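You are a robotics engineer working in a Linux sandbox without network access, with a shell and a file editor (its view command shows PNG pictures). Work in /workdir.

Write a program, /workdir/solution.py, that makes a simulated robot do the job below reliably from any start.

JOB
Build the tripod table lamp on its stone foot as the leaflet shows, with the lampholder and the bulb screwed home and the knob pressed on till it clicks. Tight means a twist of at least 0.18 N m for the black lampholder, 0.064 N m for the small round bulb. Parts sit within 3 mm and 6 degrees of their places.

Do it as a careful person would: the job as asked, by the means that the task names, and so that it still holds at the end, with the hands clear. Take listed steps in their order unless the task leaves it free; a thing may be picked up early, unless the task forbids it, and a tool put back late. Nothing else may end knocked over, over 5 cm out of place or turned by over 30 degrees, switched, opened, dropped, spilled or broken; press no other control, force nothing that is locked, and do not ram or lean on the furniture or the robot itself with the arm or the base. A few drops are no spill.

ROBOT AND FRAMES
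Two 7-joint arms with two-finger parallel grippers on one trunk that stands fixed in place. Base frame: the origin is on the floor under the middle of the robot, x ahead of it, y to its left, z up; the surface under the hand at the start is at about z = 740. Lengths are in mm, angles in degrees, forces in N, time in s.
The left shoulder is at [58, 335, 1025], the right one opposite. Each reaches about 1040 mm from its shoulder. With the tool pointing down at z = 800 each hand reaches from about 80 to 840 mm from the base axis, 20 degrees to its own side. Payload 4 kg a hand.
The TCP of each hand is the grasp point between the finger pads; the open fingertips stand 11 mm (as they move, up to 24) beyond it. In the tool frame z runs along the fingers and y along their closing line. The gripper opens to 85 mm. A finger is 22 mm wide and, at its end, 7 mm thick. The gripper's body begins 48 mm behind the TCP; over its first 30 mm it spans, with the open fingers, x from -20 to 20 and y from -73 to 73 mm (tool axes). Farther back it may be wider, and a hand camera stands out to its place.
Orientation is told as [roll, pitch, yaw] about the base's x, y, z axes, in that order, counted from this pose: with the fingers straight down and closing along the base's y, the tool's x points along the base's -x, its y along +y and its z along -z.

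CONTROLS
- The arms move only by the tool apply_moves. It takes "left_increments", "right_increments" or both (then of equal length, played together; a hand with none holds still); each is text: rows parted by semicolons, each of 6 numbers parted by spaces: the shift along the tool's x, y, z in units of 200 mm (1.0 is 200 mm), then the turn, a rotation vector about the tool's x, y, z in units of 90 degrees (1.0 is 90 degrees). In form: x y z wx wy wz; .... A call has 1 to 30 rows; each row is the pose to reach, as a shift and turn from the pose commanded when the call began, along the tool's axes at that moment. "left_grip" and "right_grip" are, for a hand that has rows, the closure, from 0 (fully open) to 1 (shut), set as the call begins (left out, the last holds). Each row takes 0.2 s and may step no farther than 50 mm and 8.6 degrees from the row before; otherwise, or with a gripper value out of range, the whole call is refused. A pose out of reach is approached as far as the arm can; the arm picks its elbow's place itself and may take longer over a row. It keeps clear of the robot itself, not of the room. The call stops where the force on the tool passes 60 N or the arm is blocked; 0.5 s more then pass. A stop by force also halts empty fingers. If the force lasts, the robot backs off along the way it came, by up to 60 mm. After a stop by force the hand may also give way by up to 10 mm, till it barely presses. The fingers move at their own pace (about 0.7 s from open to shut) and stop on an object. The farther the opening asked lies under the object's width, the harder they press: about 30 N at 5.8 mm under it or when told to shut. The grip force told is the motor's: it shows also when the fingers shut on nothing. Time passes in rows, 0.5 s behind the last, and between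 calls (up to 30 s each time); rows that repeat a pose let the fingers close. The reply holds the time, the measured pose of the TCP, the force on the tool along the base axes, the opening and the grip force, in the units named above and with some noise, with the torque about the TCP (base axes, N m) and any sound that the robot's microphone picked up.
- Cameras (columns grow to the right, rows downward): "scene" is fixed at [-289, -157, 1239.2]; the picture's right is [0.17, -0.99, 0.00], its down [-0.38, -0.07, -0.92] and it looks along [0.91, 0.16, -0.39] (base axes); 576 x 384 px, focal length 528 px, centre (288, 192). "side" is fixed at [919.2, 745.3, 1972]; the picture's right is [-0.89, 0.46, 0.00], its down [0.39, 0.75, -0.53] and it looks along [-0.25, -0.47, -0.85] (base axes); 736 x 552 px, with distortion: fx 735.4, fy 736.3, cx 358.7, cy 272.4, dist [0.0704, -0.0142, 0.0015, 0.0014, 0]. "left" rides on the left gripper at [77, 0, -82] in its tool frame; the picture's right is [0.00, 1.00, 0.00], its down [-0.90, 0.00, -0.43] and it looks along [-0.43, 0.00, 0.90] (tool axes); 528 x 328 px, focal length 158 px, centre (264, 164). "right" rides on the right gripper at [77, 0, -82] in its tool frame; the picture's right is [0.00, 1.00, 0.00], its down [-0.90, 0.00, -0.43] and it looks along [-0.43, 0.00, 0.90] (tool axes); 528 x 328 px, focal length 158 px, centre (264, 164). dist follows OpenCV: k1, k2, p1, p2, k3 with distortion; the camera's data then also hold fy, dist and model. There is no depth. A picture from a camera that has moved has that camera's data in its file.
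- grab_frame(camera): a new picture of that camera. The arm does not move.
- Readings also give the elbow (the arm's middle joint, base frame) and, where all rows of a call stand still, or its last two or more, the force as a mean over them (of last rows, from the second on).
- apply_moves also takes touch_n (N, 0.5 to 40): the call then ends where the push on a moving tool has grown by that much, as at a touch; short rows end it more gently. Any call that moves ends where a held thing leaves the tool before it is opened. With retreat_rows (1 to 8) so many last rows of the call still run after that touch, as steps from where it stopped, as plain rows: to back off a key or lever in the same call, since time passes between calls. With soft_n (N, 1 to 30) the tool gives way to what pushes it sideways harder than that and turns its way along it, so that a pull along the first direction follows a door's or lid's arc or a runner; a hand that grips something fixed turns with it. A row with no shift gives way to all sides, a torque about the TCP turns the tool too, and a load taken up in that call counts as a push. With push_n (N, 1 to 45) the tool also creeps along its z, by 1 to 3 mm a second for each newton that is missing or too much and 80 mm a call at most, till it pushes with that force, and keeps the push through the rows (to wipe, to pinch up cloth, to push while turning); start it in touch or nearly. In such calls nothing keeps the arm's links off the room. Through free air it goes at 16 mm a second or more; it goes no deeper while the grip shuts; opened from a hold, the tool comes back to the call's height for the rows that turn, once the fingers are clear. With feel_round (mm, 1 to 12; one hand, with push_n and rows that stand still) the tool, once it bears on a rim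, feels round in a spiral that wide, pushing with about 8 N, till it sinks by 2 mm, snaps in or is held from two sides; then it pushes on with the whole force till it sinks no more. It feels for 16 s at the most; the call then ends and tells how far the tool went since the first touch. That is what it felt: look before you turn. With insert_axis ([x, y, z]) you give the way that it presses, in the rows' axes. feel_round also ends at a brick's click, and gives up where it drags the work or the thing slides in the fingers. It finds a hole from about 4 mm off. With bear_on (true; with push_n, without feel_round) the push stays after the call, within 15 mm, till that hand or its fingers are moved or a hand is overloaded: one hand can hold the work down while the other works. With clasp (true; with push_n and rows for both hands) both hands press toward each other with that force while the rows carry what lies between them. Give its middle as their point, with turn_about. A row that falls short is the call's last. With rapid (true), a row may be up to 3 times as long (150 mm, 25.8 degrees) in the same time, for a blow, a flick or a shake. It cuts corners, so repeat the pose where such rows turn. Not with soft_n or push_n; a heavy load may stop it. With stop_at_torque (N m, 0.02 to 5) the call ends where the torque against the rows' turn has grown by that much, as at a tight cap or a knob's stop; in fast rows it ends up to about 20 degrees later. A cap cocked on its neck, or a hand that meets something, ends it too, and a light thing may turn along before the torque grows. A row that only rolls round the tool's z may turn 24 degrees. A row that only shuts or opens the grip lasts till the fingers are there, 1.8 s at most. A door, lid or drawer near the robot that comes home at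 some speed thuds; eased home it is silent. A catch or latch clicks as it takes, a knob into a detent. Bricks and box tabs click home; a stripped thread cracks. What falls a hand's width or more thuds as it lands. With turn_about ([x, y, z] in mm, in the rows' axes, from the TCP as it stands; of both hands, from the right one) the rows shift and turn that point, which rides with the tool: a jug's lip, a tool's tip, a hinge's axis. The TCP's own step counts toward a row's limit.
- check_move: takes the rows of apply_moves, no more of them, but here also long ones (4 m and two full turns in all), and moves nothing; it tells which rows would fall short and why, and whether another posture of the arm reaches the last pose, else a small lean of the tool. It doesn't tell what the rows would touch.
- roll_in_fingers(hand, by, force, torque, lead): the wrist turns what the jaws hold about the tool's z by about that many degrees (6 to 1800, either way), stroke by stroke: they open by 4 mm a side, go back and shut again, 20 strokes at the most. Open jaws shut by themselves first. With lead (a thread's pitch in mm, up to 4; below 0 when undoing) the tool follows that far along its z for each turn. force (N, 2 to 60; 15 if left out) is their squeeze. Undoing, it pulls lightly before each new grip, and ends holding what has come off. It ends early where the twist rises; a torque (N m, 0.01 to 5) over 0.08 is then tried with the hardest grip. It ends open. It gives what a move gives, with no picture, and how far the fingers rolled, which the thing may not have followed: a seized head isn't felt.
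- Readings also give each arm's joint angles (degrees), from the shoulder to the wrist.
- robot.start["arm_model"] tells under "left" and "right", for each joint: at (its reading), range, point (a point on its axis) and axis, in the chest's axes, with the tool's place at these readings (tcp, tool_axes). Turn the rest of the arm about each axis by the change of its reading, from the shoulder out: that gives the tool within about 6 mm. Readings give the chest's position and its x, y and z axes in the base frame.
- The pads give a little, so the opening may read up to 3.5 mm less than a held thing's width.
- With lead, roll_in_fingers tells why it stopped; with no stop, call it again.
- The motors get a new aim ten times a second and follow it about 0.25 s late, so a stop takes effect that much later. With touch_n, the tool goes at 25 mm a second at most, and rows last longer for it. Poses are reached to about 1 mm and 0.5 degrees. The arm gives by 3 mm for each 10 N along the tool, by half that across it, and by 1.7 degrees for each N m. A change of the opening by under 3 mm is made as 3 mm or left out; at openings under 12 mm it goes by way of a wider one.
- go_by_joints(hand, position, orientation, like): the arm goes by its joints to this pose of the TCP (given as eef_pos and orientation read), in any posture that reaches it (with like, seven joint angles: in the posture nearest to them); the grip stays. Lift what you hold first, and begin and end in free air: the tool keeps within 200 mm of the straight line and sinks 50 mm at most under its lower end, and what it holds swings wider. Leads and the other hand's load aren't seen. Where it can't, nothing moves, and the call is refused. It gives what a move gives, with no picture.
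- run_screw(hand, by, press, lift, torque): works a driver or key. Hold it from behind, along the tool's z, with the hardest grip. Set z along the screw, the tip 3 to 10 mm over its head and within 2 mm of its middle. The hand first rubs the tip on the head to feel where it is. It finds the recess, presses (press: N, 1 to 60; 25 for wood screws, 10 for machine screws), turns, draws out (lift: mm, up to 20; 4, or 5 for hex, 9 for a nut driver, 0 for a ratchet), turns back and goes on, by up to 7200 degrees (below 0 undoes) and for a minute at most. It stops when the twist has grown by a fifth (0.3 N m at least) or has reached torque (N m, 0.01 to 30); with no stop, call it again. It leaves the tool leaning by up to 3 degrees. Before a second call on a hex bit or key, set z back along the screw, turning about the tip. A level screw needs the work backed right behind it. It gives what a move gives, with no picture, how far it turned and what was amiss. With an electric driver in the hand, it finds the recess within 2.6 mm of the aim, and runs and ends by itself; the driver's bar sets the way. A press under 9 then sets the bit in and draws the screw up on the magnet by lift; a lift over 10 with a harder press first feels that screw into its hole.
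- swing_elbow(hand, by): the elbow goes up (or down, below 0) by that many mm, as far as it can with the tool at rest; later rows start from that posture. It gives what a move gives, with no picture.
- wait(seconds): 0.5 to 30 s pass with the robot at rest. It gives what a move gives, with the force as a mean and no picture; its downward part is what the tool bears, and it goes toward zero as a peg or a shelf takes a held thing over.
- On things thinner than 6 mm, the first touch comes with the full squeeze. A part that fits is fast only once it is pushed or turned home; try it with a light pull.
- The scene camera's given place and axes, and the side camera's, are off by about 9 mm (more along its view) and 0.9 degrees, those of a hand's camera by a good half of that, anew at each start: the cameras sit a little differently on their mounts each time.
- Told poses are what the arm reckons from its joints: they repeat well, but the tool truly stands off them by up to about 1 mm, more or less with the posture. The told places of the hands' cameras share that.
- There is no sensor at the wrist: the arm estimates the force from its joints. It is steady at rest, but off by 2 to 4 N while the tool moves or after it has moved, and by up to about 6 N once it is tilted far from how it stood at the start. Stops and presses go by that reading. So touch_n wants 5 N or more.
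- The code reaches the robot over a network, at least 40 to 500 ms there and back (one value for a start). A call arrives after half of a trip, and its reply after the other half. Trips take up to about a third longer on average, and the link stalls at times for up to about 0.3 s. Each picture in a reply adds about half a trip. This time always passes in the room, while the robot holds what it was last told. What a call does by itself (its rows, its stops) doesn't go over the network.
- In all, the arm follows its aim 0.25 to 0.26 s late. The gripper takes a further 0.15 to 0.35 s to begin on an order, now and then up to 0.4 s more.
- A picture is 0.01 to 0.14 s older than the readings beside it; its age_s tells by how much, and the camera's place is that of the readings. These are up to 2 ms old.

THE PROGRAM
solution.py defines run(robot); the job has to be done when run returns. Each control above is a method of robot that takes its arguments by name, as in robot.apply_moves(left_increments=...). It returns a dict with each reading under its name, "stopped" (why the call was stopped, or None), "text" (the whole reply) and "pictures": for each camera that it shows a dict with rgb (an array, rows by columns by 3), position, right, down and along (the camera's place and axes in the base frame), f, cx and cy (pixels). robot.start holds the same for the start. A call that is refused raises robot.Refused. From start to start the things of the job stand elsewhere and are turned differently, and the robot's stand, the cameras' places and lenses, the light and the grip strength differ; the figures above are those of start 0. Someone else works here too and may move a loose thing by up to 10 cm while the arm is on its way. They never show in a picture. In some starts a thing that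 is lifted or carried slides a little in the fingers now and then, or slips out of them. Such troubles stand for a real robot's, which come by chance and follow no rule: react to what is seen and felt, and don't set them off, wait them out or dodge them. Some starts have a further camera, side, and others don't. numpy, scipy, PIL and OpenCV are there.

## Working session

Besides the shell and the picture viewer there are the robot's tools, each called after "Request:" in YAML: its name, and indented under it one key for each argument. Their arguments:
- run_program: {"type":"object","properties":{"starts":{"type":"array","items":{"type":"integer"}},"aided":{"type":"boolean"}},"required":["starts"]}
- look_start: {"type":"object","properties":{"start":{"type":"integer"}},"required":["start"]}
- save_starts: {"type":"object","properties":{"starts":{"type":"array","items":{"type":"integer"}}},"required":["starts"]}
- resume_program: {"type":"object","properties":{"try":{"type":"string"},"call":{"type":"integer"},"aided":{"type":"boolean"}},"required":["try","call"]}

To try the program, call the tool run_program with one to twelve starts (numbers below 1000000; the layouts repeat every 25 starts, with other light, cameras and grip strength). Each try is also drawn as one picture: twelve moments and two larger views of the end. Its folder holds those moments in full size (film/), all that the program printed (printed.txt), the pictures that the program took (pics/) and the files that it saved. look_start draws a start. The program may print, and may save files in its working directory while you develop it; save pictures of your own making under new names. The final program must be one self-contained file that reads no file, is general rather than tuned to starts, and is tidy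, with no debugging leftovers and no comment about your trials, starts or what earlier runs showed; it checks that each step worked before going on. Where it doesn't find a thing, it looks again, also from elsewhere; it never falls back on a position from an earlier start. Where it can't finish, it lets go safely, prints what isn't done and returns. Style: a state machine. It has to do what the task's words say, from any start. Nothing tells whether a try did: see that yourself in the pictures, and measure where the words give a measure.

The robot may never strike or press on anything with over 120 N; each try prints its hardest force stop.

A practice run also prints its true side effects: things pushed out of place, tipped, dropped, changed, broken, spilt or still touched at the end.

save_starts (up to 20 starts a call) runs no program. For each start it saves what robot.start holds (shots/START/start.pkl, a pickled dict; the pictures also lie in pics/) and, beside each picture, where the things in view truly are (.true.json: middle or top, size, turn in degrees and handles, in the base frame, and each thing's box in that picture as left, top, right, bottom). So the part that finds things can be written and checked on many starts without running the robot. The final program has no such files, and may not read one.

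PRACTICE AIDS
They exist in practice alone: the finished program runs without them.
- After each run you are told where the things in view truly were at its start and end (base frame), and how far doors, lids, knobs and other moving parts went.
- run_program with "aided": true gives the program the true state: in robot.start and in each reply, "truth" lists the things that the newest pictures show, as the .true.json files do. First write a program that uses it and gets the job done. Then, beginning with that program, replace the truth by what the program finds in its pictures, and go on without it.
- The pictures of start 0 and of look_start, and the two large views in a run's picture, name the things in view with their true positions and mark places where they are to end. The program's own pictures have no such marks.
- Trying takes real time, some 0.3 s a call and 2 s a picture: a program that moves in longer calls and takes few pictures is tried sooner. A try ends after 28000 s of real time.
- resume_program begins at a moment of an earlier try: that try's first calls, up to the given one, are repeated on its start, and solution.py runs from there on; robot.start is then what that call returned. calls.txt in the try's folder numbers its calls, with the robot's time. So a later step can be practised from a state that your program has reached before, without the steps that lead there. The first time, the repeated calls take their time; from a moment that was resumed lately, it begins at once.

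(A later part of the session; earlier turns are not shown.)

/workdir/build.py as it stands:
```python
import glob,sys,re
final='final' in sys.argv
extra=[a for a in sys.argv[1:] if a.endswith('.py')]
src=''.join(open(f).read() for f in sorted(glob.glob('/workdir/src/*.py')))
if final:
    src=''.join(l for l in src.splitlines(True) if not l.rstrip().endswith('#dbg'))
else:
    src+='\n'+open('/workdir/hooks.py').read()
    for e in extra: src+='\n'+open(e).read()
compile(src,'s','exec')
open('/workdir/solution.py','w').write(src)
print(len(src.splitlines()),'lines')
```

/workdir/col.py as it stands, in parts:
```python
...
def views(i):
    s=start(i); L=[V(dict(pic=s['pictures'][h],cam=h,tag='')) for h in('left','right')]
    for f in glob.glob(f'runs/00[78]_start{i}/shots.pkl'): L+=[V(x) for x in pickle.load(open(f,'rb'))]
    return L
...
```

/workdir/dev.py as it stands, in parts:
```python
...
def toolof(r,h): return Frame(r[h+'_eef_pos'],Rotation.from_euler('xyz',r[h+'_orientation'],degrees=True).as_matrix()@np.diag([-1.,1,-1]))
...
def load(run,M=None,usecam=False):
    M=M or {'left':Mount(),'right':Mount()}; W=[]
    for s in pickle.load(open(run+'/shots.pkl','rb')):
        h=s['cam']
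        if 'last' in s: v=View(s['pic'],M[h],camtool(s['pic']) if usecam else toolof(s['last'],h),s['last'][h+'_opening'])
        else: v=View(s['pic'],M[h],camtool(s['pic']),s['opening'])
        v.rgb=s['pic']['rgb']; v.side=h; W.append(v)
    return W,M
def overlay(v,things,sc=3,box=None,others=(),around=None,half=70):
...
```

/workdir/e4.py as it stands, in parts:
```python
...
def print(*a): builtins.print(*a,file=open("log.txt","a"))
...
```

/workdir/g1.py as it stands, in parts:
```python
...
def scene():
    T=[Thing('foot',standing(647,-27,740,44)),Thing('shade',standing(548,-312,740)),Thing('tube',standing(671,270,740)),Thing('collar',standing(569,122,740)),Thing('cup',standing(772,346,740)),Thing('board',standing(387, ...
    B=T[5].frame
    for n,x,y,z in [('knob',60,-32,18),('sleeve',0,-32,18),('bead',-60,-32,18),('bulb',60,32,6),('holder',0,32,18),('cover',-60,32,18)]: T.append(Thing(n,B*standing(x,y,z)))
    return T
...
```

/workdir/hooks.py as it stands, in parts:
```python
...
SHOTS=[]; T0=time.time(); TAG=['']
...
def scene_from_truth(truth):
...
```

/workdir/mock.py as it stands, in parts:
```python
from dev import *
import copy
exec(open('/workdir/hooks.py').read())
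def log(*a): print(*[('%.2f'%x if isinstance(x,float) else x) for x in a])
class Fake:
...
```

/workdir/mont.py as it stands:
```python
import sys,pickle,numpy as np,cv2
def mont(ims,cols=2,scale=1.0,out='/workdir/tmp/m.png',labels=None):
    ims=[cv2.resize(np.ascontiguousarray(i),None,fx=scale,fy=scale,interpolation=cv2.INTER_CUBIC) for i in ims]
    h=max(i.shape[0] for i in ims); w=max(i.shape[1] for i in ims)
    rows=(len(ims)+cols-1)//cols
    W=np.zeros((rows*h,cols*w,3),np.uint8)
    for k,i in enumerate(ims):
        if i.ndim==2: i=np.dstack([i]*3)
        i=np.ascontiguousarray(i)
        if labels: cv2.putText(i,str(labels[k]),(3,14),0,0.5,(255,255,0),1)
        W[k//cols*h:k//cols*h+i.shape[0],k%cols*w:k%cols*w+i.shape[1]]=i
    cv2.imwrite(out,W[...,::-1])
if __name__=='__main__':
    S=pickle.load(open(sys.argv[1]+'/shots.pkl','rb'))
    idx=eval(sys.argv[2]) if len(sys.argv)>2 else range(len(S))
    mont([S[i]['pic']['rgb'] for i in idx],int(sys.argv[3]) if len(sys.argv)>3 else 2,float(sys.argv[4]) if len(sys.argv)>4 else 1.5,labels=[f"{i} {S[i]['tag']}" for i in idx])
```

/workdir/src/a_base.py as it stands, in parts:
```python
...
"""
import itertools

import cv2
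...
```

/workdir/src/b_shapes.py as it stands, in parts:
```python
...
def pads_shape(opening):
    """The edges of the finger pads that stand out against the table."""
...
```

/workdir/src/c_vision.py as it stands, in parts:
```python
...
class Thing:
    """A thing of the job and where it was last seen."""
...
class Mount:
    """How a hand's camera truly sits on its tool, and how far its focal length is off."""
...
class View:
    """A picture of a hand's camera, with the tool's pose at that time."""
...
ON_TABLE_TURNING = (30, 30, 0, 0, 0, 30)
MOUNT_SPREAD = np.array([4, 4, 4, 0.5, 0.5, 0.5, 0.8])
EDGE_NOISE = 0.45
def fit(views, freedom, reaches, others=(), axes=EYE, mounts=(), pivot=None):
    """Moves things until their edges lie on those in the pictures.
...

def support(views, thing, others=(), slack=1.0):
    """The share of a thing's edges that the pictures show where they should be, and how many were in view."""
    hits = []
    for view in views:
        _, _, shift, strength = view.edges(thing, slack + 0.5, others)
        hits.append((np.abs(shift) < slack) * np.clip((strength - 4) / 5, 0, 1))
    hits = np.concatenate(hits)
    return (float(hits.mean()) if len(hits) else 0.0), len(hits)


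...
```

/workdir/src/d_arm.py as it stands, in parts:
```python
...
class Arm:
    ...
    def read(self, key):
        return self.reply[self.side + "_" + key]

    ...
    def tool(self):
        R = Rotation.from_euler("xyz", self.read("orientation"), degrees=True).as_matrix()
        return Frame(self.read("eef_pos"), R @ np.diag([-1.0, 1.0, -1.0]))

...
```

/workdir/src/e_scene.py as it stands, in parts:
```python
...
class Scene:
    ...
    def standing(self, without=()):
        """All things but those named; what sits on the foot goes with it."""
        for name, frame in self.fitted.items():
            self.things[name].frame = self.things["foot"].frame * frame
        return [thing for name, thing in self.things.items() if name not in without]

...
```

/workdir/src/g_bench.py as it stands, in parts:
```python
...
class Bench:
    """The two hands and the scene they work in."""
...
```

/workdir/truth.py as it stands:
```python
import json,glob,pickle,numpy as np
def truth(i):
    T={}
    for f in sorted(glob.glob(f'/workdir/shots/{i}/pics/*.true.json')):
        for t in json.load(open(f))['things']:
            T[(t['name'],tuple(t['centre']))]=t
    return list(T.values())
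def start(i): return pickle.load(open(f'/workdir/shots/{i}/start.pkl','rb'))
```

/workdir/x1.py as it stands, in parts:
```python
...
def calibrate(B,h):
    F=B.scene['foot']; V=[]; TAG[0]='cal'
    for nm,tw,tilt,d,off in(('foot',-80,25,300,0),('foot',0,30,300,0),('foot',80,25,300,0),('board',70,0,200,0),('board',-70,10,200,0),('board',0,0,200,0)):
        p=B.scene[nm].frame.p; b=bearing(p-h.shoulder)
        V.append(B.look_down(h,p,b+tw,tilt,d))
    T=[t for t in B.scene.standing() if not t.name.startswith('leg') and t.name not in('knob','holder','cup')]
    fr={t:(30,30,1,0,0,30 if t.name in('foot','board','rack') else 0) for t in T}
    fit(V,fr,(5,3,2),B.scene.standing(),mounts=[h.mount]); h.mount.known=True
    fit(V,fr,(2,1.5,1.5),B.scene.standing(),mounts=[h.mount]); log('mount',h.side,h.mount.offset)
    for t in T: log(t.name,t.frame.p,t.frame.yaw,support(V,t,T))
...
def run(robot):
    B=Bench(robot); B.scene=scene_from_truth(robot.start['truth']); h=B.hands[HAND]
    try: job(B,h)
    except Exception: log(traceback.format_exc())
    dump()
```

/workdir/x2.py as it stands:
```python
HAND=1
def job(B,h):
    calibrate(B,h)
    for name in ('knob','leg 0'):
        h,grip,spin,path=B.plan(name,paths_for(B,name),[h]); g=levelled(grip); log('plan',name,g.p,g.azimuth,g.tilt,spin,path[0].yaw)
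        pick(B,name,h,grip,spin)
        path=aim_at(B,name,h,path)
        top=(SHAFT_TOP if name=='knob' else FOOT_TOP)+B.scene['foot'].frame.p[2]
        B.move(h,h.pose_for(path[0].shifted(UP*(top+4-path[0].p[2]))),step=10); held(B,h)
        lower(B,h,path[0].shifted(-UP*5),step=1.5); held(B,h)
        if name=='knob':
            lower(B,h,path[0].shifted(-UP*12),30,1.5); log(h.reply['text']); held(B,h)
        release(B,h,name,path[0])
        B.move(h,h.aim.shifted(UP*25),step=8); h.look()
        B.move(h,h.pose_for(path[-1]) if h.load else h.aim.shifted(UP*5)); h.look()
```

```bash
cd /workdir && cat >> dev.py <<'EOF'
def loadk(run):
    W=[]
    for s in pickle.load(open(run+'/shots.pkl','rb')):
        h=s['cam']; m=Mount(); m.offset=s['mount']; m.known=s['known']
        v=View(s['pic'],m,toolof(s['last'],h),s['last'][h+'_opening']); v.rgb=s['pic']['rgb']; v.side=h; v.tag=s['tag']; v.last=s['last']; W.append(v)
    return W
exec(open('/workdir/hooks.py').read())
def log(*a): print(*[('%.2f'%x if isinstance(x,float) else x) for x in a])
def keep(*a): pass
EOF
cat > g5.py <<'EOF'
from dev import *
W=loadk('runs/010_start9'); S=scene_from_truth(truth(9)); T=S.standing()
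for v in W: print(v.tag,v.tool.p,np.round(v.last['right_joint angles']),v.last['right_elbow'])
for v in W[:6]: v.mount=Mount()
mont([overlay(v,T,2) for v in W[:6]],2,0.9)
EOF
python3 g5.py
```

```text
cal [ 624.3 -109.7  933.6] [  36.   46.    6.   62.   21.   74. -100.] [309.2, -152.9, 1313.9]
cal [ 616.6 -148.8  930.7] [  2.  29. -23. 103.  31.  23. -27.] [262.0, -330.0, 1394.0]
cal [ 645.8 -175.3  933.6] [-22.  63. -69.  60.  33.  77.  69.] [400.0, -477.0, 1223.9]
cal [ 354.3 -200.6  858.6] [-22.  35. -64. 124.  44.  49.  37.] [278.1, -427.1, 1370.9]
cal [280.2 -92.9 846.2] [  32.   25.  -31.  126.   37.   39. -124.] [209.9, -243.1, 1407.9]
cal [ 271.  -172.4  858.8] [-12.  26. -64. 133.  38.  41. -42.] [236.0, -378.1, 1404.1]
pick knob [ 229.9 -112.5  824.8] [  48.   26.  -25.  132.   41.   38. -150.] [185.0, -199.0, 1405.1]
pick knob [ 266.3 -146.4  813.2] [  42.   26.  -20.  135.   47.   33. -146.] [199.9, -210.8, 1403.2]
pick knob [ 267.1 -149.5  789.2] [  45.   30.  -16.  137.   54.   28. -154.] [212.9, -186.0, 1389.0]
pick knob [ 267.1 -149.5  789.2] [  45.   30.  -16.  137.   54.   28. -154.] [212.9, -186.0, 1389.0]
pick knob [ 266.8 -150.2  814.6] [  41.   26.  -21.  136.   47.   33. -146.] [201.0, -215.0, 1403.9]
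put knob [ 720.2 -180.6  827.3] [ -1.  78. -59.  23.  42.  94. 107.] [469.0, -349.2, 1121.0]
put knob [ 690.9 -140.4  896.9] [ -0.  71. -63.  29.  42.  97.  99.] [456.1, -343.0, 1168.0]
put knob [ 689.6 -135.1  810.9] [ -3.  76. -60.  38.  43.  86.  97.] [464.9, -359.1, 1135.0]
put knob [ 689.  -135.9  804.1] [ -3.  76. -60.  39.  43.  85.  97.] [466.0, -361.0, 1133.0]
put knob [ 689.7 -136.1  797. ] [ -3.  76. -60.  39.  43.  84.  97.] [465.9, -362.1, 1130.0]
put knob [ 689.7 -136.   797. ] [ -3.  76. -59.  39.  42.  84.  97.] [466.0, -361.9, 1131.1]
```

View /workdir/tmp/m.png

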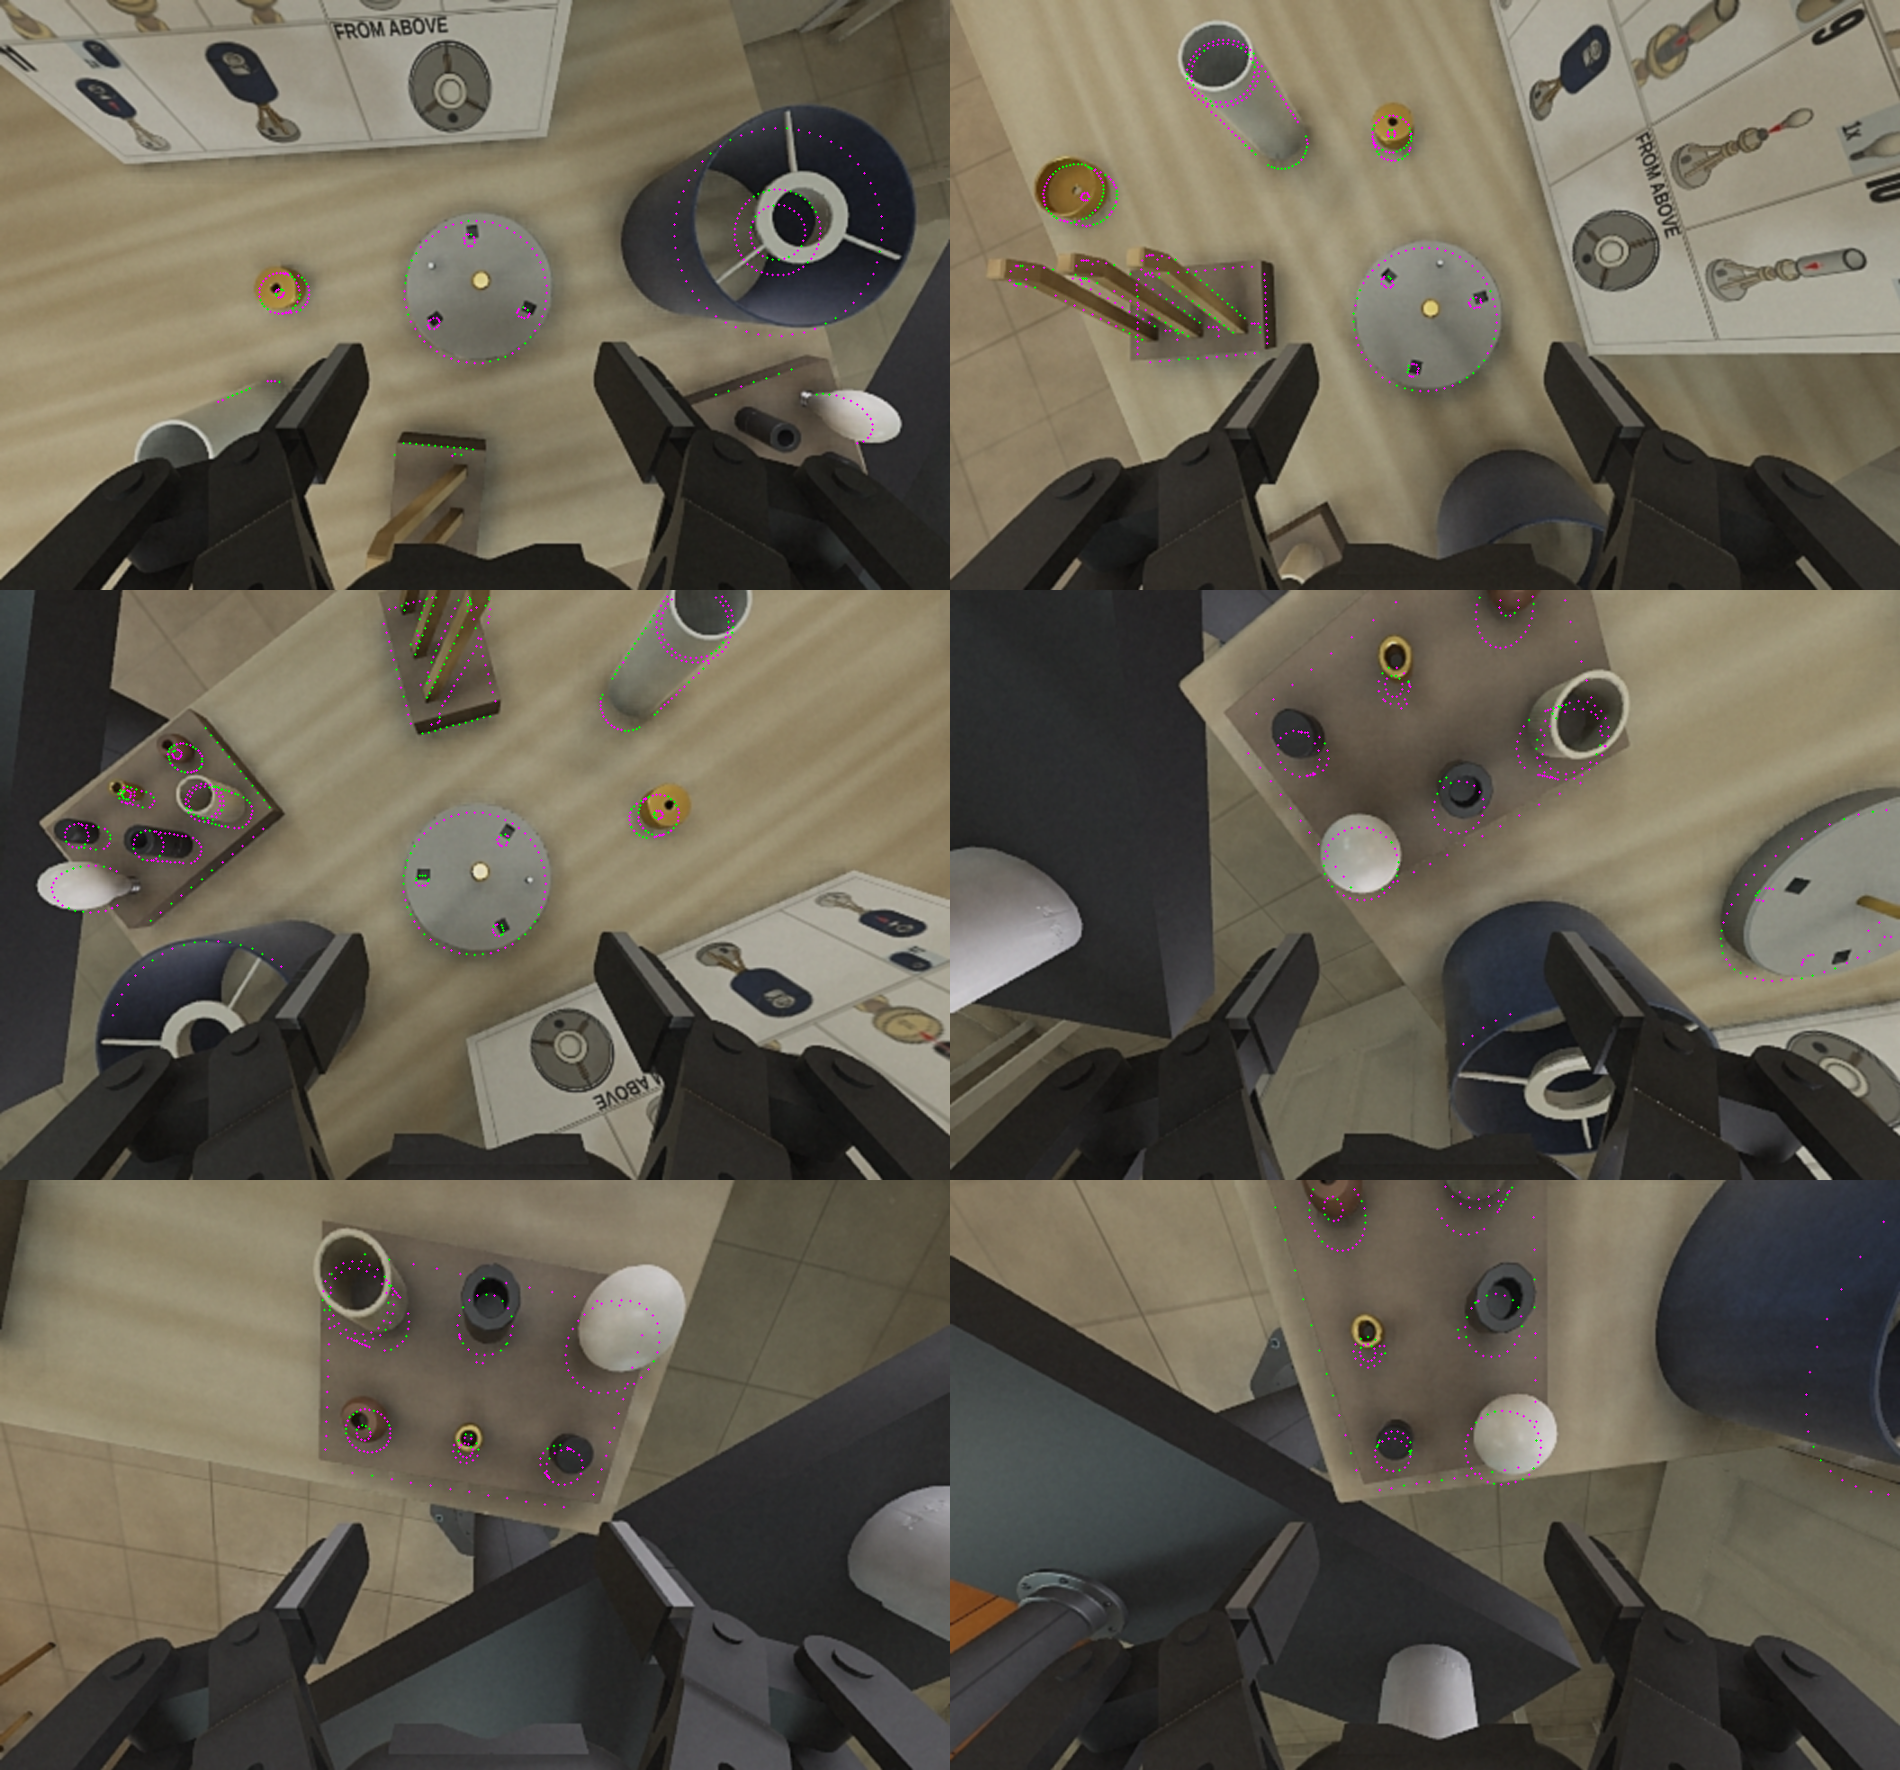

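```bash
cd /workdir && sed -i 's/MOUNT_SPREAD = np.array(\[4, 4, 4,/MOUNT_SPREAD = np.array([5, 5, 7,/' src/c_vision.py && cat > g6.py <<'EOF'
from dev import *
ims=[];lab=[];O=[]
for i in range(25):
    s=start(i)
    for h in('left','right'):
        m=Mount(); v=View(s['pictures'][h],m,toolof(s,h),s[h+'_opening']); 
        fit([v],{},(16,10,6,3,2),mounts=[m])
        p=Thing('pads',v.tool,pads_shape(v.opening)); su=support([v],p)[0]; O.append(m.offset)
        print(i,h,m.offset,round(su,2))
        if su<0.8 or i==9: ims.append(overlay(v,[p],3,(164,160,364,280))); lab.append((i,h))
print(np.mean(O,0),np.std(O,0))
mont(ims[:12],3,labels=lab)
EOF
python3 g6.py
```

```text
0 left [ 0.56  1.95 -0.92 -0.11 -0.01  0.13  0.02] 1.0
0 right [-0.25 -2.27  2.28 -0.12  0.6   1.29  0.11] 0.68
1 left [-1.8  -0.62 -2.94 -0.1  -0.25 -0.29 -0.01] 1.0
1 right [-2.79  2.82  0.4  -0.22 -0.13  0.02  0.04] 1.0
2 left [ 1.8   1.89 -1.42 -0.13  0.13  0.08  0.01] 1.0
2 right [-0.    1.24 16.29  0.    0.27  0.63  0.14] 0.68
3 left [ 1.    1.17 -4.76 -0.14 -0.06  0.02  0.  ] 0.96
3 right [ 0.13 -0.   -0.42 -0.03 -0.07  0.13 -0.02] 0.93
4 left [ 1.37 -2.8   5.61 -0.11  0.1   0.24  0.1 ] 0.96
4 right [-0.89 -3.3   3.08  0.   -0.03 -0.02  0.05] 1.0
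5 left [-2.09 -4.15 -2.73  0.02 -0.08 -0.02 -0.02] 0.97
5 right [-0.21  2.34  8.1  -0.13 -0.14 -0.2   0.1 ] 1.0
6 left [-2.3   0.29 -4.73 -0.1  -0.05 -0.1  -0.02] 1.0
6 right [ 5.62 -3.95 -6.37  0.02  0.1  -0.24 -0.05] 0.75
7 left [-0.8  -1.67 -6.84 -0.04 -0.39 -0.45 -0.07] 0.94
7 right [ 1.74  2.72  2.82 -0.01 -0.16 -0.06  0.03] 0.95
8 left [ 2.21 -1.66 -0.1  -0.01  0.03 -0.23  0.01] 1.0
8 right [ 3.16  4.54 -5.41 -0.08  0.26  0.05 -0.07] 1.0
9 left [ 3.67  2.37  9.18 -0.04  0.11 -0.23  0.08] 1.0
9 right [-2.09  5.03 11.6  -0.17 -0.08  0.23  0.12] 1.0
10 left [  2.13   1.2  -11.86  -0.14   0.24   0.47  -0.12] 1.0
10 right [ 3.34  0.6  -1.07 -0.19 -0.05  0.08  0.04] 1.0
11 left [-3.22  1.42 -3.93 -0.03  0.09  0.2  -0.01] 1.0
11 right [ 4.22 -1.14  7.68  0.02 -0.02 -0.02  0.11] 0.93
12 left [ 1.68  4.65 -4.06 -0.14 -0.11 -0.04 -0.02] 1.0
12 right [-2.71 -2.31 15.7   0.08 -0.08 -0.28  0.13] 1.0
13 left [-5.04 -6.15  0.11  0.1   0.31  0.73 -0.  ] 1.0
13 right [ 3.75  0.06 -1.07  0.02  0.07  0.1   0.01] 0.96
14 left [-0.42 -2.24 -9.54 -0.17  0.46  0.62  0.02] 0.79
14 right [ -0.42  -3.05 -12.29  -0.03  -0.06  -0.03  -0.12] 0.89
15 left [-0.92  0.81  3.81 -0.08 -0.09  0.01  0.04] 1.0
15 right [ 2.24 -0.31  3.91 -0.1  -0.13  0.05  0.03] 1.0
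16 left [ 1.49 -2.88  1.87  0.01 -0.38 -0.32  0.03] 1.0
16 right [-0.13  6.25  5.47 -0.09 -0.26 -0.42  0.03] 0.96
17 left [-0.85  1.14  5.32 -0.11  0.    0.27  0.08] 1.0
17 right [-1.91 -0.19 -1.74  0.03 -0.3  -0.3  -0.05] 1.0
18 left [-8.31 -4.12  6.76  0.11 -0.14  0.18  0.08] 1.0
18 right [ 0.2   6.12 -8.38 -0.25 -0.11 -0.31 -0.05] 1.0
19 left [-4.19 -1.01  1.24 -0.13 -0.13 -0.47  0.04] 1.0
19 right [ 0.55  0.57 -2.33 -0.02  0.35  0.31 -0.03] 1.0
20 left [-0.92  4.02  7.82 -0.21  0.26  0.27  0.12] 0.98
20 right [-1.93  1.03  2.54  0.    0.01  0.24  0.01] 1.0
21 left [ 0.    1.53 -1.02 -0.12 -0.03 -0.03  0.04] 1.0
21 right [ 0.45  2.48 -0.87 -0.14 -0.01  0.39 -0.01] 1.0
22 left [-2.61 -2.45  4.09  0.02 -0.08  0.21  0.03] 1.0
22 right [ 1.18 -4.77 -4.27 -0.04 -0.02 -0.29 -0.01] 1.0
23 left [ 0.66 -0.9   3.69 -0.15  0.21  0.14  0.06] 1.0
23 right [  4.55   1.27 -11.1   -0.08   0.04  -0.23  -0.11] 1.0
24 left [ 4.61  1.25  2.97 -0.07  0.3   0.07  0.05] 1.0
24 right [-5.39  0.83 -8.48 -0.09 -0.29  0.06 -0.06] 1.0
[ 0.    0.19  0.27 -0.07  0.    0.05  0.02] [2.73 2.8  6.39 0.08 0.2  0.32 0.06]
```

View /workdir/tmp/m.png

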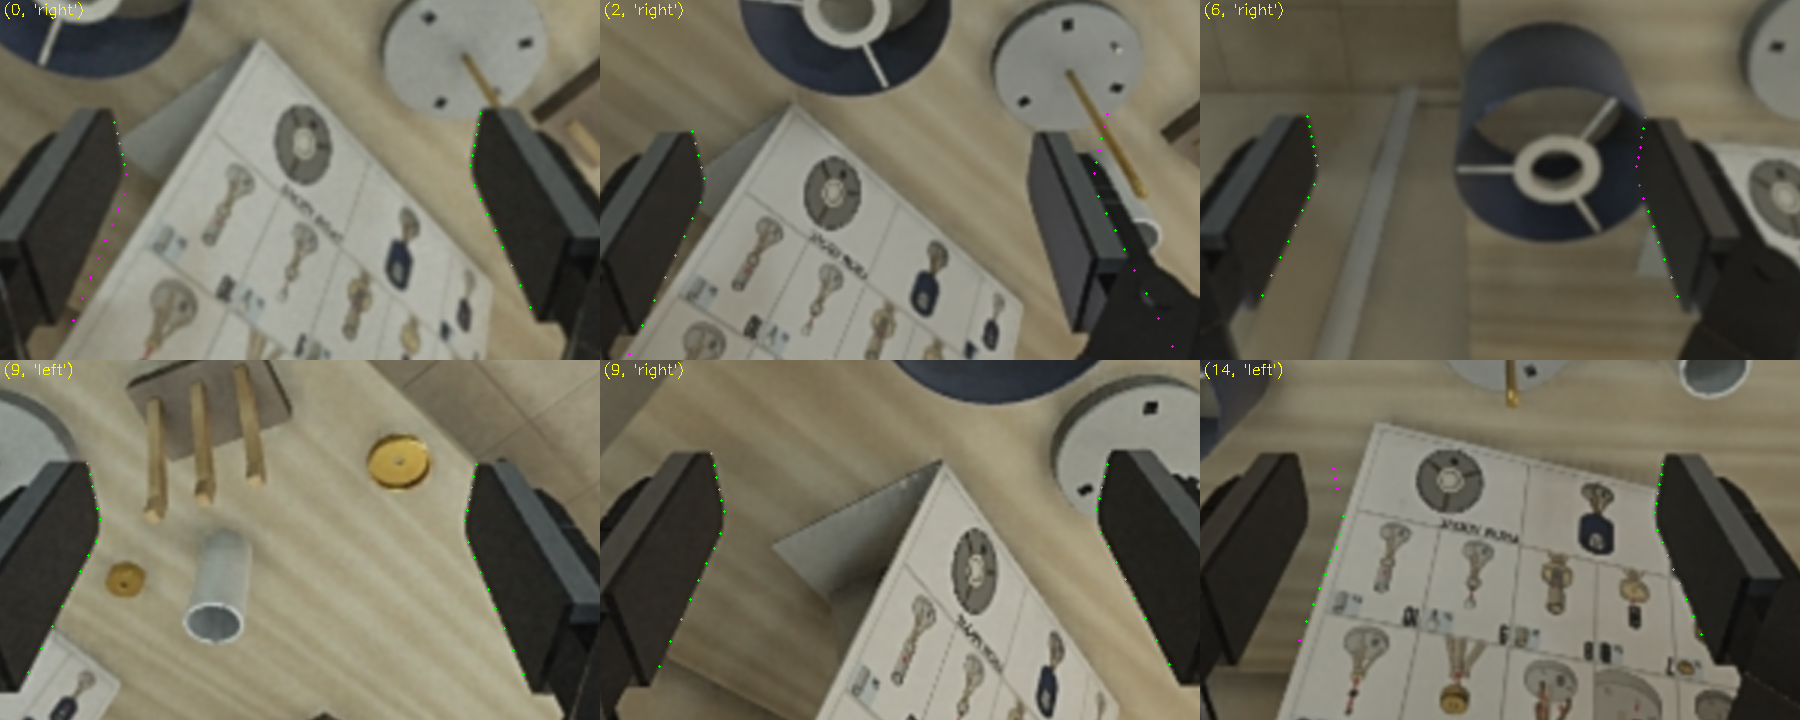

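```bash
cd /workdir && python3 - <<'EOF'
s=open('src/c_vision.py').read()
s=s.replace("MOUNT_SPREAD = np.array([5, 5, 7,","MOUNT_SPREAD = np.array([3.5, 3.5, 7,")
s=s.replace('''def support(views''','''def seat_camera(views):
    """A first fit of one camera's mount: to the fingers, which alone stay the same in all its pictures."""
    view = copy.copy(views[0])
    view.image = np.percentile([v.image for v in views], 60, axis=0).astype(np.float32)
    tries = []
    for along in (0, -9, 9):
        view.mount.offset = np.r_[0, 0, along, np.zeros(4)]
        fit([view], {}, (12, 8, 5, 3, 2), mounts=[view.mount])
        tries.append((support([view], Thing("pads", view.tool, pads_shape(view.opening)))[0], view.mount.offset))
    view.mount.offset = max(tries, key=lambda entry: entry[0])[1]
    view.mount.known = True


def support(views''')
open('src/c_vision.py','w').write(s)
s=open('src/a_base.py').read()
s=s.replace("import itertools\n","import copy\nimport itertools\n")
open('src/a_base.py','w').write(s)
s=open('x1.py').read()
s=s.replace("fit(V,fr,(5,3,2),B.scene.standing(),mounts=[h.mount]); h.mount.known=True","seat_camera(V); log(h.mount.offset); fit(V,fr,(4,3,2),B.scene.standing(),mounts=[h.mount])")
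s=s.replace("B=Bench(robot);","robot=Traced(robot); B=Bench(robot);")
open('x1.py','w').write(s)
EOF
cat >> hooks.py <<'EOF'
class Traced:
    def __init__(s,robot): s.robot=robot; s.start=robot.start; s.Refused=robot.Refused; s.n=0
    def __getattr__(s,name):
        f=getattr(s.robot,name)
        def call(**k):
            r=f(**k); s.n+=1
            if name=='grab_frame': txt='#%d'%len(SHOTS)
            else:
                h=k.get('hand') or ('left' if 'left_increments' in k else 'right' if 'right_increments' in k else None)
                a={x:(('%d rows -> '%(y.count(';')+1))+str(np.array([float(q) for q in y.split(';')[-1].split()])*[200,200,200,90,90,90]) if x.endswith('increments') else y) for x,y in k.items()}
                extra=[l for l in r['text'].splitlines() if not l.startswith(('left_','right_','chest','t: ','left joints allow','right joints allow'))]
                txt='%s'%a
                if h and h+'_eef_pos' in r: txt+='\n      => t%s p%s o%s F%s T%s op%s J%s'%(r['t'],r[h+'_eef_pos'],r[h+'_orientation'],r[h+'_wrist_force'],r[h+'_torque'],r[h+'_opening'],np.round(r[h+'_joint angles']).astype(int))
                if extra: txt+='\n      !! '+' | '.join(extra)
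            builtins.print(s.n,name,txt,file=open('trace.txt','a'))
            return r
        return call
EOF
python3 build.py x1.py x2.py
```

```text
1215 lines
```

Request:
run_program:
  starts: [9]
  aided: true

```text
start 9: the program ran to its end; ended at 98 s after 65 calls; force stops 0; side effects: none; picture: runs/011_start9/film.png
truly, at the start (base frame, mm): stone lamp foot middle [641.0, -141.0, 825.0], turned 95.0 degrees; oak lamp leg middle [563.0, 107.0, 804.0], turned -157.0 degrees; oak lamp leg middle [579.0, 69.0, 804.0], turned -157.0 degrees; oak lamp leg middle [595.0, 30.0, 804.0], turned -157.0 degrees; brass leg collar middle [813.0, -47.0, 748.0], turned 53.0 degrees; walnut bead middle [350.0, -61.0, 766.0], turned -133.0 degrees; brass neck sleeve middle [309.0, -105.0, 766.0], turned -133.0 degrees; brass lamp cup middle [650.0, 247.0, 746.0], turned 12.0 degrees; cream cover sleeve middle [397.0, -104.0, 774.0], turned -133.0 degrees; opal diffuser tube middle [773.0, 69.0, 786.0], turned 82.0 degrees; navy lampshade middle [469.0, -283.0, 787.0], turned -24.0 degrees; black lampholder middle [356.0, -148.0, 775.0], turned -133.0 degrees; small round bulb middle [315.0, -192.0, 779.0], turned -133.0 degrees; black dimmer knob middle [268.0, -149.0, 766.0], turned -133.0 degrees; leg rack middle [577.0, 67.0, 751.0], turned -157.0 degrees; lamp fittings board middle [332.0, -127.0, 753.0], turned -133.0 degrees
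truly, at the end (base frame, mm): stone lamp foot middle [641.0, -141.0, 825.0], turned 95.0 degrees; oak lamp leg middle [563.0, 107.0, 804.0], turned -157.0 degrees; oak lamp leg middle [579.0, 69.0, 804.0], turned -157.0 degrees; oak lamp leg middle [595.0, 30.0, 804.0], turned -157.0 degrees; brass leg collar middle [813.0, -47.0, 748.0], turned 53.0 degrees; walnut bead middle [350.0, -61.0, 766.0], turned -133.0 degrees; brass neck sleeve middle [309.0, -105.0, 766.0], turned -133.0 degrees; brass lamp cup middle [650.0, 247.0, 746.0], turned 12.0 degrees; cream cover sleeve middle [397.0, -104.0, 774.0], turned -133.0 degrees; opal diffuser tube middle [773.0, 69.0, 786.0], turned 82.0 degrees; navy lampshade middle [469.0, -283.0, 787.0], turned -24.0 degrees; black lampholder middle [356.0, -148.0, 775.0], turned -133.0 degrees; small round bulb middle [315.0, -192.0, 779.0], turned -133.0 degrees; black dimmer knob middle [688.0, -137.0, 771.0], turned 35.0 degrees; lamp leaflet middle [880.0, -275.0, 873.0], turned -149.0 degrees; leg rack middle [577.0, 67.0, 751.0], turned -157.0 degrees
```

```bash
cd /workdir && cut -c1-330 runs/011_start9/log.txt | grep -v '^left_\|^right_\|^chest'
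```

```text
[22|6] [-2.    5.04 11.64 -0.18 -0.12  0.26  0.09]
[23|6] mount right [-1.55  4.9  11.77 -0.21 -0.32  0.34 -0.11]
[23|6] foot [ 641.3  -140.45  739.05] 4.81 (0.8515455045817811, 324)
[23|6] collar [813.68 -47.07 739.6 ] 53.00 (0.9846938775510204, 196)
[23|6] bead [349.67 -60.83 757.56] -133.00 (0.943278068679947, 111)
[23|6] sleeve [ 308.44 -105.15  756.68] -133.00 (0.7734780788421631, 124)
[23|6] cover [ 396.59 -104.46  757.38] -133.00 (0.9605021497938369, 225)
[23|6] tube [773.39  69.19 739.44] 82.00 (0.9244386558216143, 241)
[23|6] shade [ 469.59 -283.48  740.37] -24.00 (0.8800314400583652, 203)
[23|6] bulb [ 314.92 -192.63  745.72] -133.00 (0.9998169779777526, 144)
[23|6] rack [577.14  67.09 740.68] -157.32 (0.8996507580463704, 104)
[23|6] board [ 332.2  -126.71  739.42] -132.85 (0.9494276962280273, 125)
[23|6] plan knob [-3.48  0.   29.78] 0.00 15.00 90.00 124.81
[28|8] knob seen [ 268.27 -148.55  756.77] [ 0.27  0.45 -1.23] [0. 0. 0.] (0.9786108544532289, 47)
[29|8] at grip right p [ 265.9 -146.   786.6] d [0.17 0.18 0.04] F [-0.7  0.6 -1. ] op 38.30 g 0.00 stop None [] J [  46   31  -16  137   55   28 -155] ease 35 tw -101
[33|10] shut right p [ 266.  -145.9  786.8] d [0.27 0.28 0.24] F [-0.7  0.5 -0.9] op 22.00 g 37.70 stop None [] J [  46   31  -16  137   55   28 -155] ease 35 tw -101
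[35|10] lifted right p [ 266.3 -146.3  811.6] d [ 0.57 -0.12  0.04] F [ 0.1 -0.9 -0.7] op 22.00 g 38.00 stop None [] J [  42   26  -20  135   48   32 -148] ease 43 tw -101
[36|11] held [-0.84  0.05  0.51] [ 0.   -3.53  0.  ] (0.9096515909830728, 15)
[48|13] held [-0.92 -0.05  0.63] [-0.01 -3.24 -0.  ] (1.0, 15)
[48|13] foot [ 640.84 -141.02  738.32] [-0.46 -0.57 -0.72] 0.10 (0.8924731182795699, 186)
[51|14] held [-1.11  0.08  0.83] [ 0.01 -3.26 -0.  ] (1.0, 15)
[54|14] lower 24.5 right p [ 690.  -139.9  792.9] d [0. 0. 0.] F [-0.5 -0.5  1.2] op 22.00 g 38.30 stop stopped in row 13 (right hand): the force on the tool changed by as much as was asked; the commanded pose now lies on the row's line, as far along as the tool got [] J [ -4  77 -62  40  44  84  96] ease 35 tw 114
[56|15] held [-1.16  0.01  0.87] [ 0.   -3.26  0.  ] (1.0, 15)
[58|15] lower 23.1 right p [ 689.7 -139.9  791.4] d [0. 0. 0.] F [-3.7 -3.1 19.7] op 22.00 g 37.30 stop None ['heard: snap'] J [ -4  77 -61  40  44  83  96] ease 36 tw 114
[58|15] t: 92.5
right joints allow a turn about the tool's z of: [290.0, -80.0]
heard: snap
[60|16] held [-1.14 -0.02  0.62] [ 0.   -3.28  0.  ] (1.0, 15)
[61|16] open right p [ 689.6 -140.   791.3] d [-0.1 -0.1 -0.1] F [-0.5 -0.3 -0.1] op 38.00 g 0.00 stop None [] J [ -4  77 -61  41  44  83  96] ease 36 tw 114
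[62|17] Traceback (most recent call last):
  File "solution.py", line 1197, in run
    try: job(B,h)
         ~~~^^^^^
  File "solution.py", line 1214, in job
    B.move(h,h.aim.shifted(UP*25),step=8); h.look()
    ~~~~~~^^^^^^^^^^^^^^^^^^^^^^^^^^^^^^^
  File "solution.py", line 1054, in move
    raise Trouble("the %s hand was stopped: %s" % (hand.side, stopped))
<run_path>.Trouble: the right hand was stopped: fell short
```

```bash
cd /workdir && tail -32 runs/011_start9/trace.txt | cut -c1-260; cat > g5.py <<'EOF'
from dev import *
W=loadk(sys.argv[1]); idx=eval(sys.argv[2]); 
box=eval(sys.argv[3]) if len(sys.argv)>3 else (164,110,364,310)
sc=float(sys.argv[4]) if len(sys.argv)>4 else 2.3
mont([W[i].rgb[box[1]:box[3],box[0]:box[2]] for i in idx],int(1900/((box[2]-box[0])*sc)),sc,labels=['%d %s'%(i,W[i].tag) for i in idx])
EOF
python3 g5.py runs/011_start9 "range(9,17)"
```

```text
45 apply_moves {'right_increments': '4 rows -> [  41.02   -0.   -153.09    0.      0.      0.  ]'}
      => t70.5 p[265.3, -146.4, 969.9] o[-0.1, 14.9, 137.0] F[-0.8, -0.9, -1.8] T[-0.17, -0.21, 0.23] op22.0 J[  29    4  -30  121   19   61 -113]
46 apply_moves {'right_increments': '24 rows -> [ 324.25 -261.61   86.88   43.44    0.   -162.12]'}
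      => t75.9 p[689.7, -183.6, 970.7] o[0.2, 15.1, -55.1] F[-0.4, -0.8, -0.7] T[-0.22, 0.08, 0.09] op22.0 J[ -1  67 -63  20  42 107 104]
47 apply_moves {'right_increments': '4 rows -> [-51.87  24.89 142.95  -0.     0.     0.  ]'}
      => t77.4 p[718.6, -180.3, 818.6] o[0.2, 15.0, -55.1] F[0.6, -0.7, 0.7] T[0.01, 0.06, -0.02] op22.0 J[ -3  78 -59  26  43  92 105]
48 wait {'seconds': 0.5}
49 grab_frame #11
50 apply_moves {'right_increments': '3 rows -> [ 66.3    0.   -54.97  -0.     0.     0.  ]'}
      => t79.9 p[689.1, -139.1, 889.5] o[0.2, 15.0, -55.1] F[-1.6, -0.8, 0.0] T[-0.14, -0.27, -0.01] op22.0 J[ -2  71 -62  32  42  95  97]
51 wait {'seconds': 0.5}
52 grab_frame #12
53 apply_moves {'right_increments': '9 rows -> [-21.47  -0.66  79.61   0.03  -0.    -0.1 ]'}
      => t83.7 p[688.7, -139.8, 807.0] o[0.2, 15.1, -55.1] F[-1.9, 0.5, -0.3] T[-0.23, -0.29, -0.01] op22.0 J[ -4  76 -62  40  44  85  96]
54 wait {'seconds': 0.5}
55 grab_frame #13
56 apply_moves {'touch_n': 6, 'right_increments': '15 rows -> [-5.82  0.   21.73  0.    0.    0.  ]'}
      => t88.3 p[690.0, -139.9, 792.9] o[0.1, 15.0, -55.1] F[-0.5, -0.5, 1.2] T[-0.07, 0.01, -0.05] op22.0 J[ -4  77 -62  40  44  84  96]
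      !! stopped in row 13 (right hand): the force on the tool changed by as much as was asked; the commanded pose now lies on the row's line, as far along as the tool got
57 wait {'seconds': 0.5}
58 grab_frame #14
59 apply_moves {'touch_n': 30, 'right_increments': '11 rows -> [-3.43 -1.12 15.7   0.02  0.   -0.06]'}
      => t92.5 p[689.7, -139.9, 791.4] o[0.6, 15.0, -55.1] F[-3.7, -3.1, 19.7] T[-0.05, 0.22, 0.0] op22.0 J[ -4  77 -61  40  44  83  96]
      !! heard: snap
60 wait {'seconds': 0.5}
61 grab_frame #15
62 apply_moves {'right_increments': '1 rows -> [0. 0. 0. 0. 0. 0.]', 'right_grip': 0.5529411764705883}
      => t95.5 p[689.6, -140.0, 791.3] o[0.5, 15.1, -55.1] F[-0.5, -0.3, -0.1] T[-0.06, 0.08, -0.01] op38.0 J[ -4  77 -61  41  44  83  96]
63 wait {'seconds': 0.5}
64 grab_frame #16
65 apply_moves {'right_increments': '4 rows -> [  6.47   0.   -24.15   0.     0.     0.  ]'}
      => t98.2 p[688.0, -139.3, 801.6] o[-0.1, 15.1, -55.2] F[0.7, -0.9, -1.0] T[0.04, 0.17, 0.01] op38.0 J[ -4  76 -61  39  44  85  96]
```

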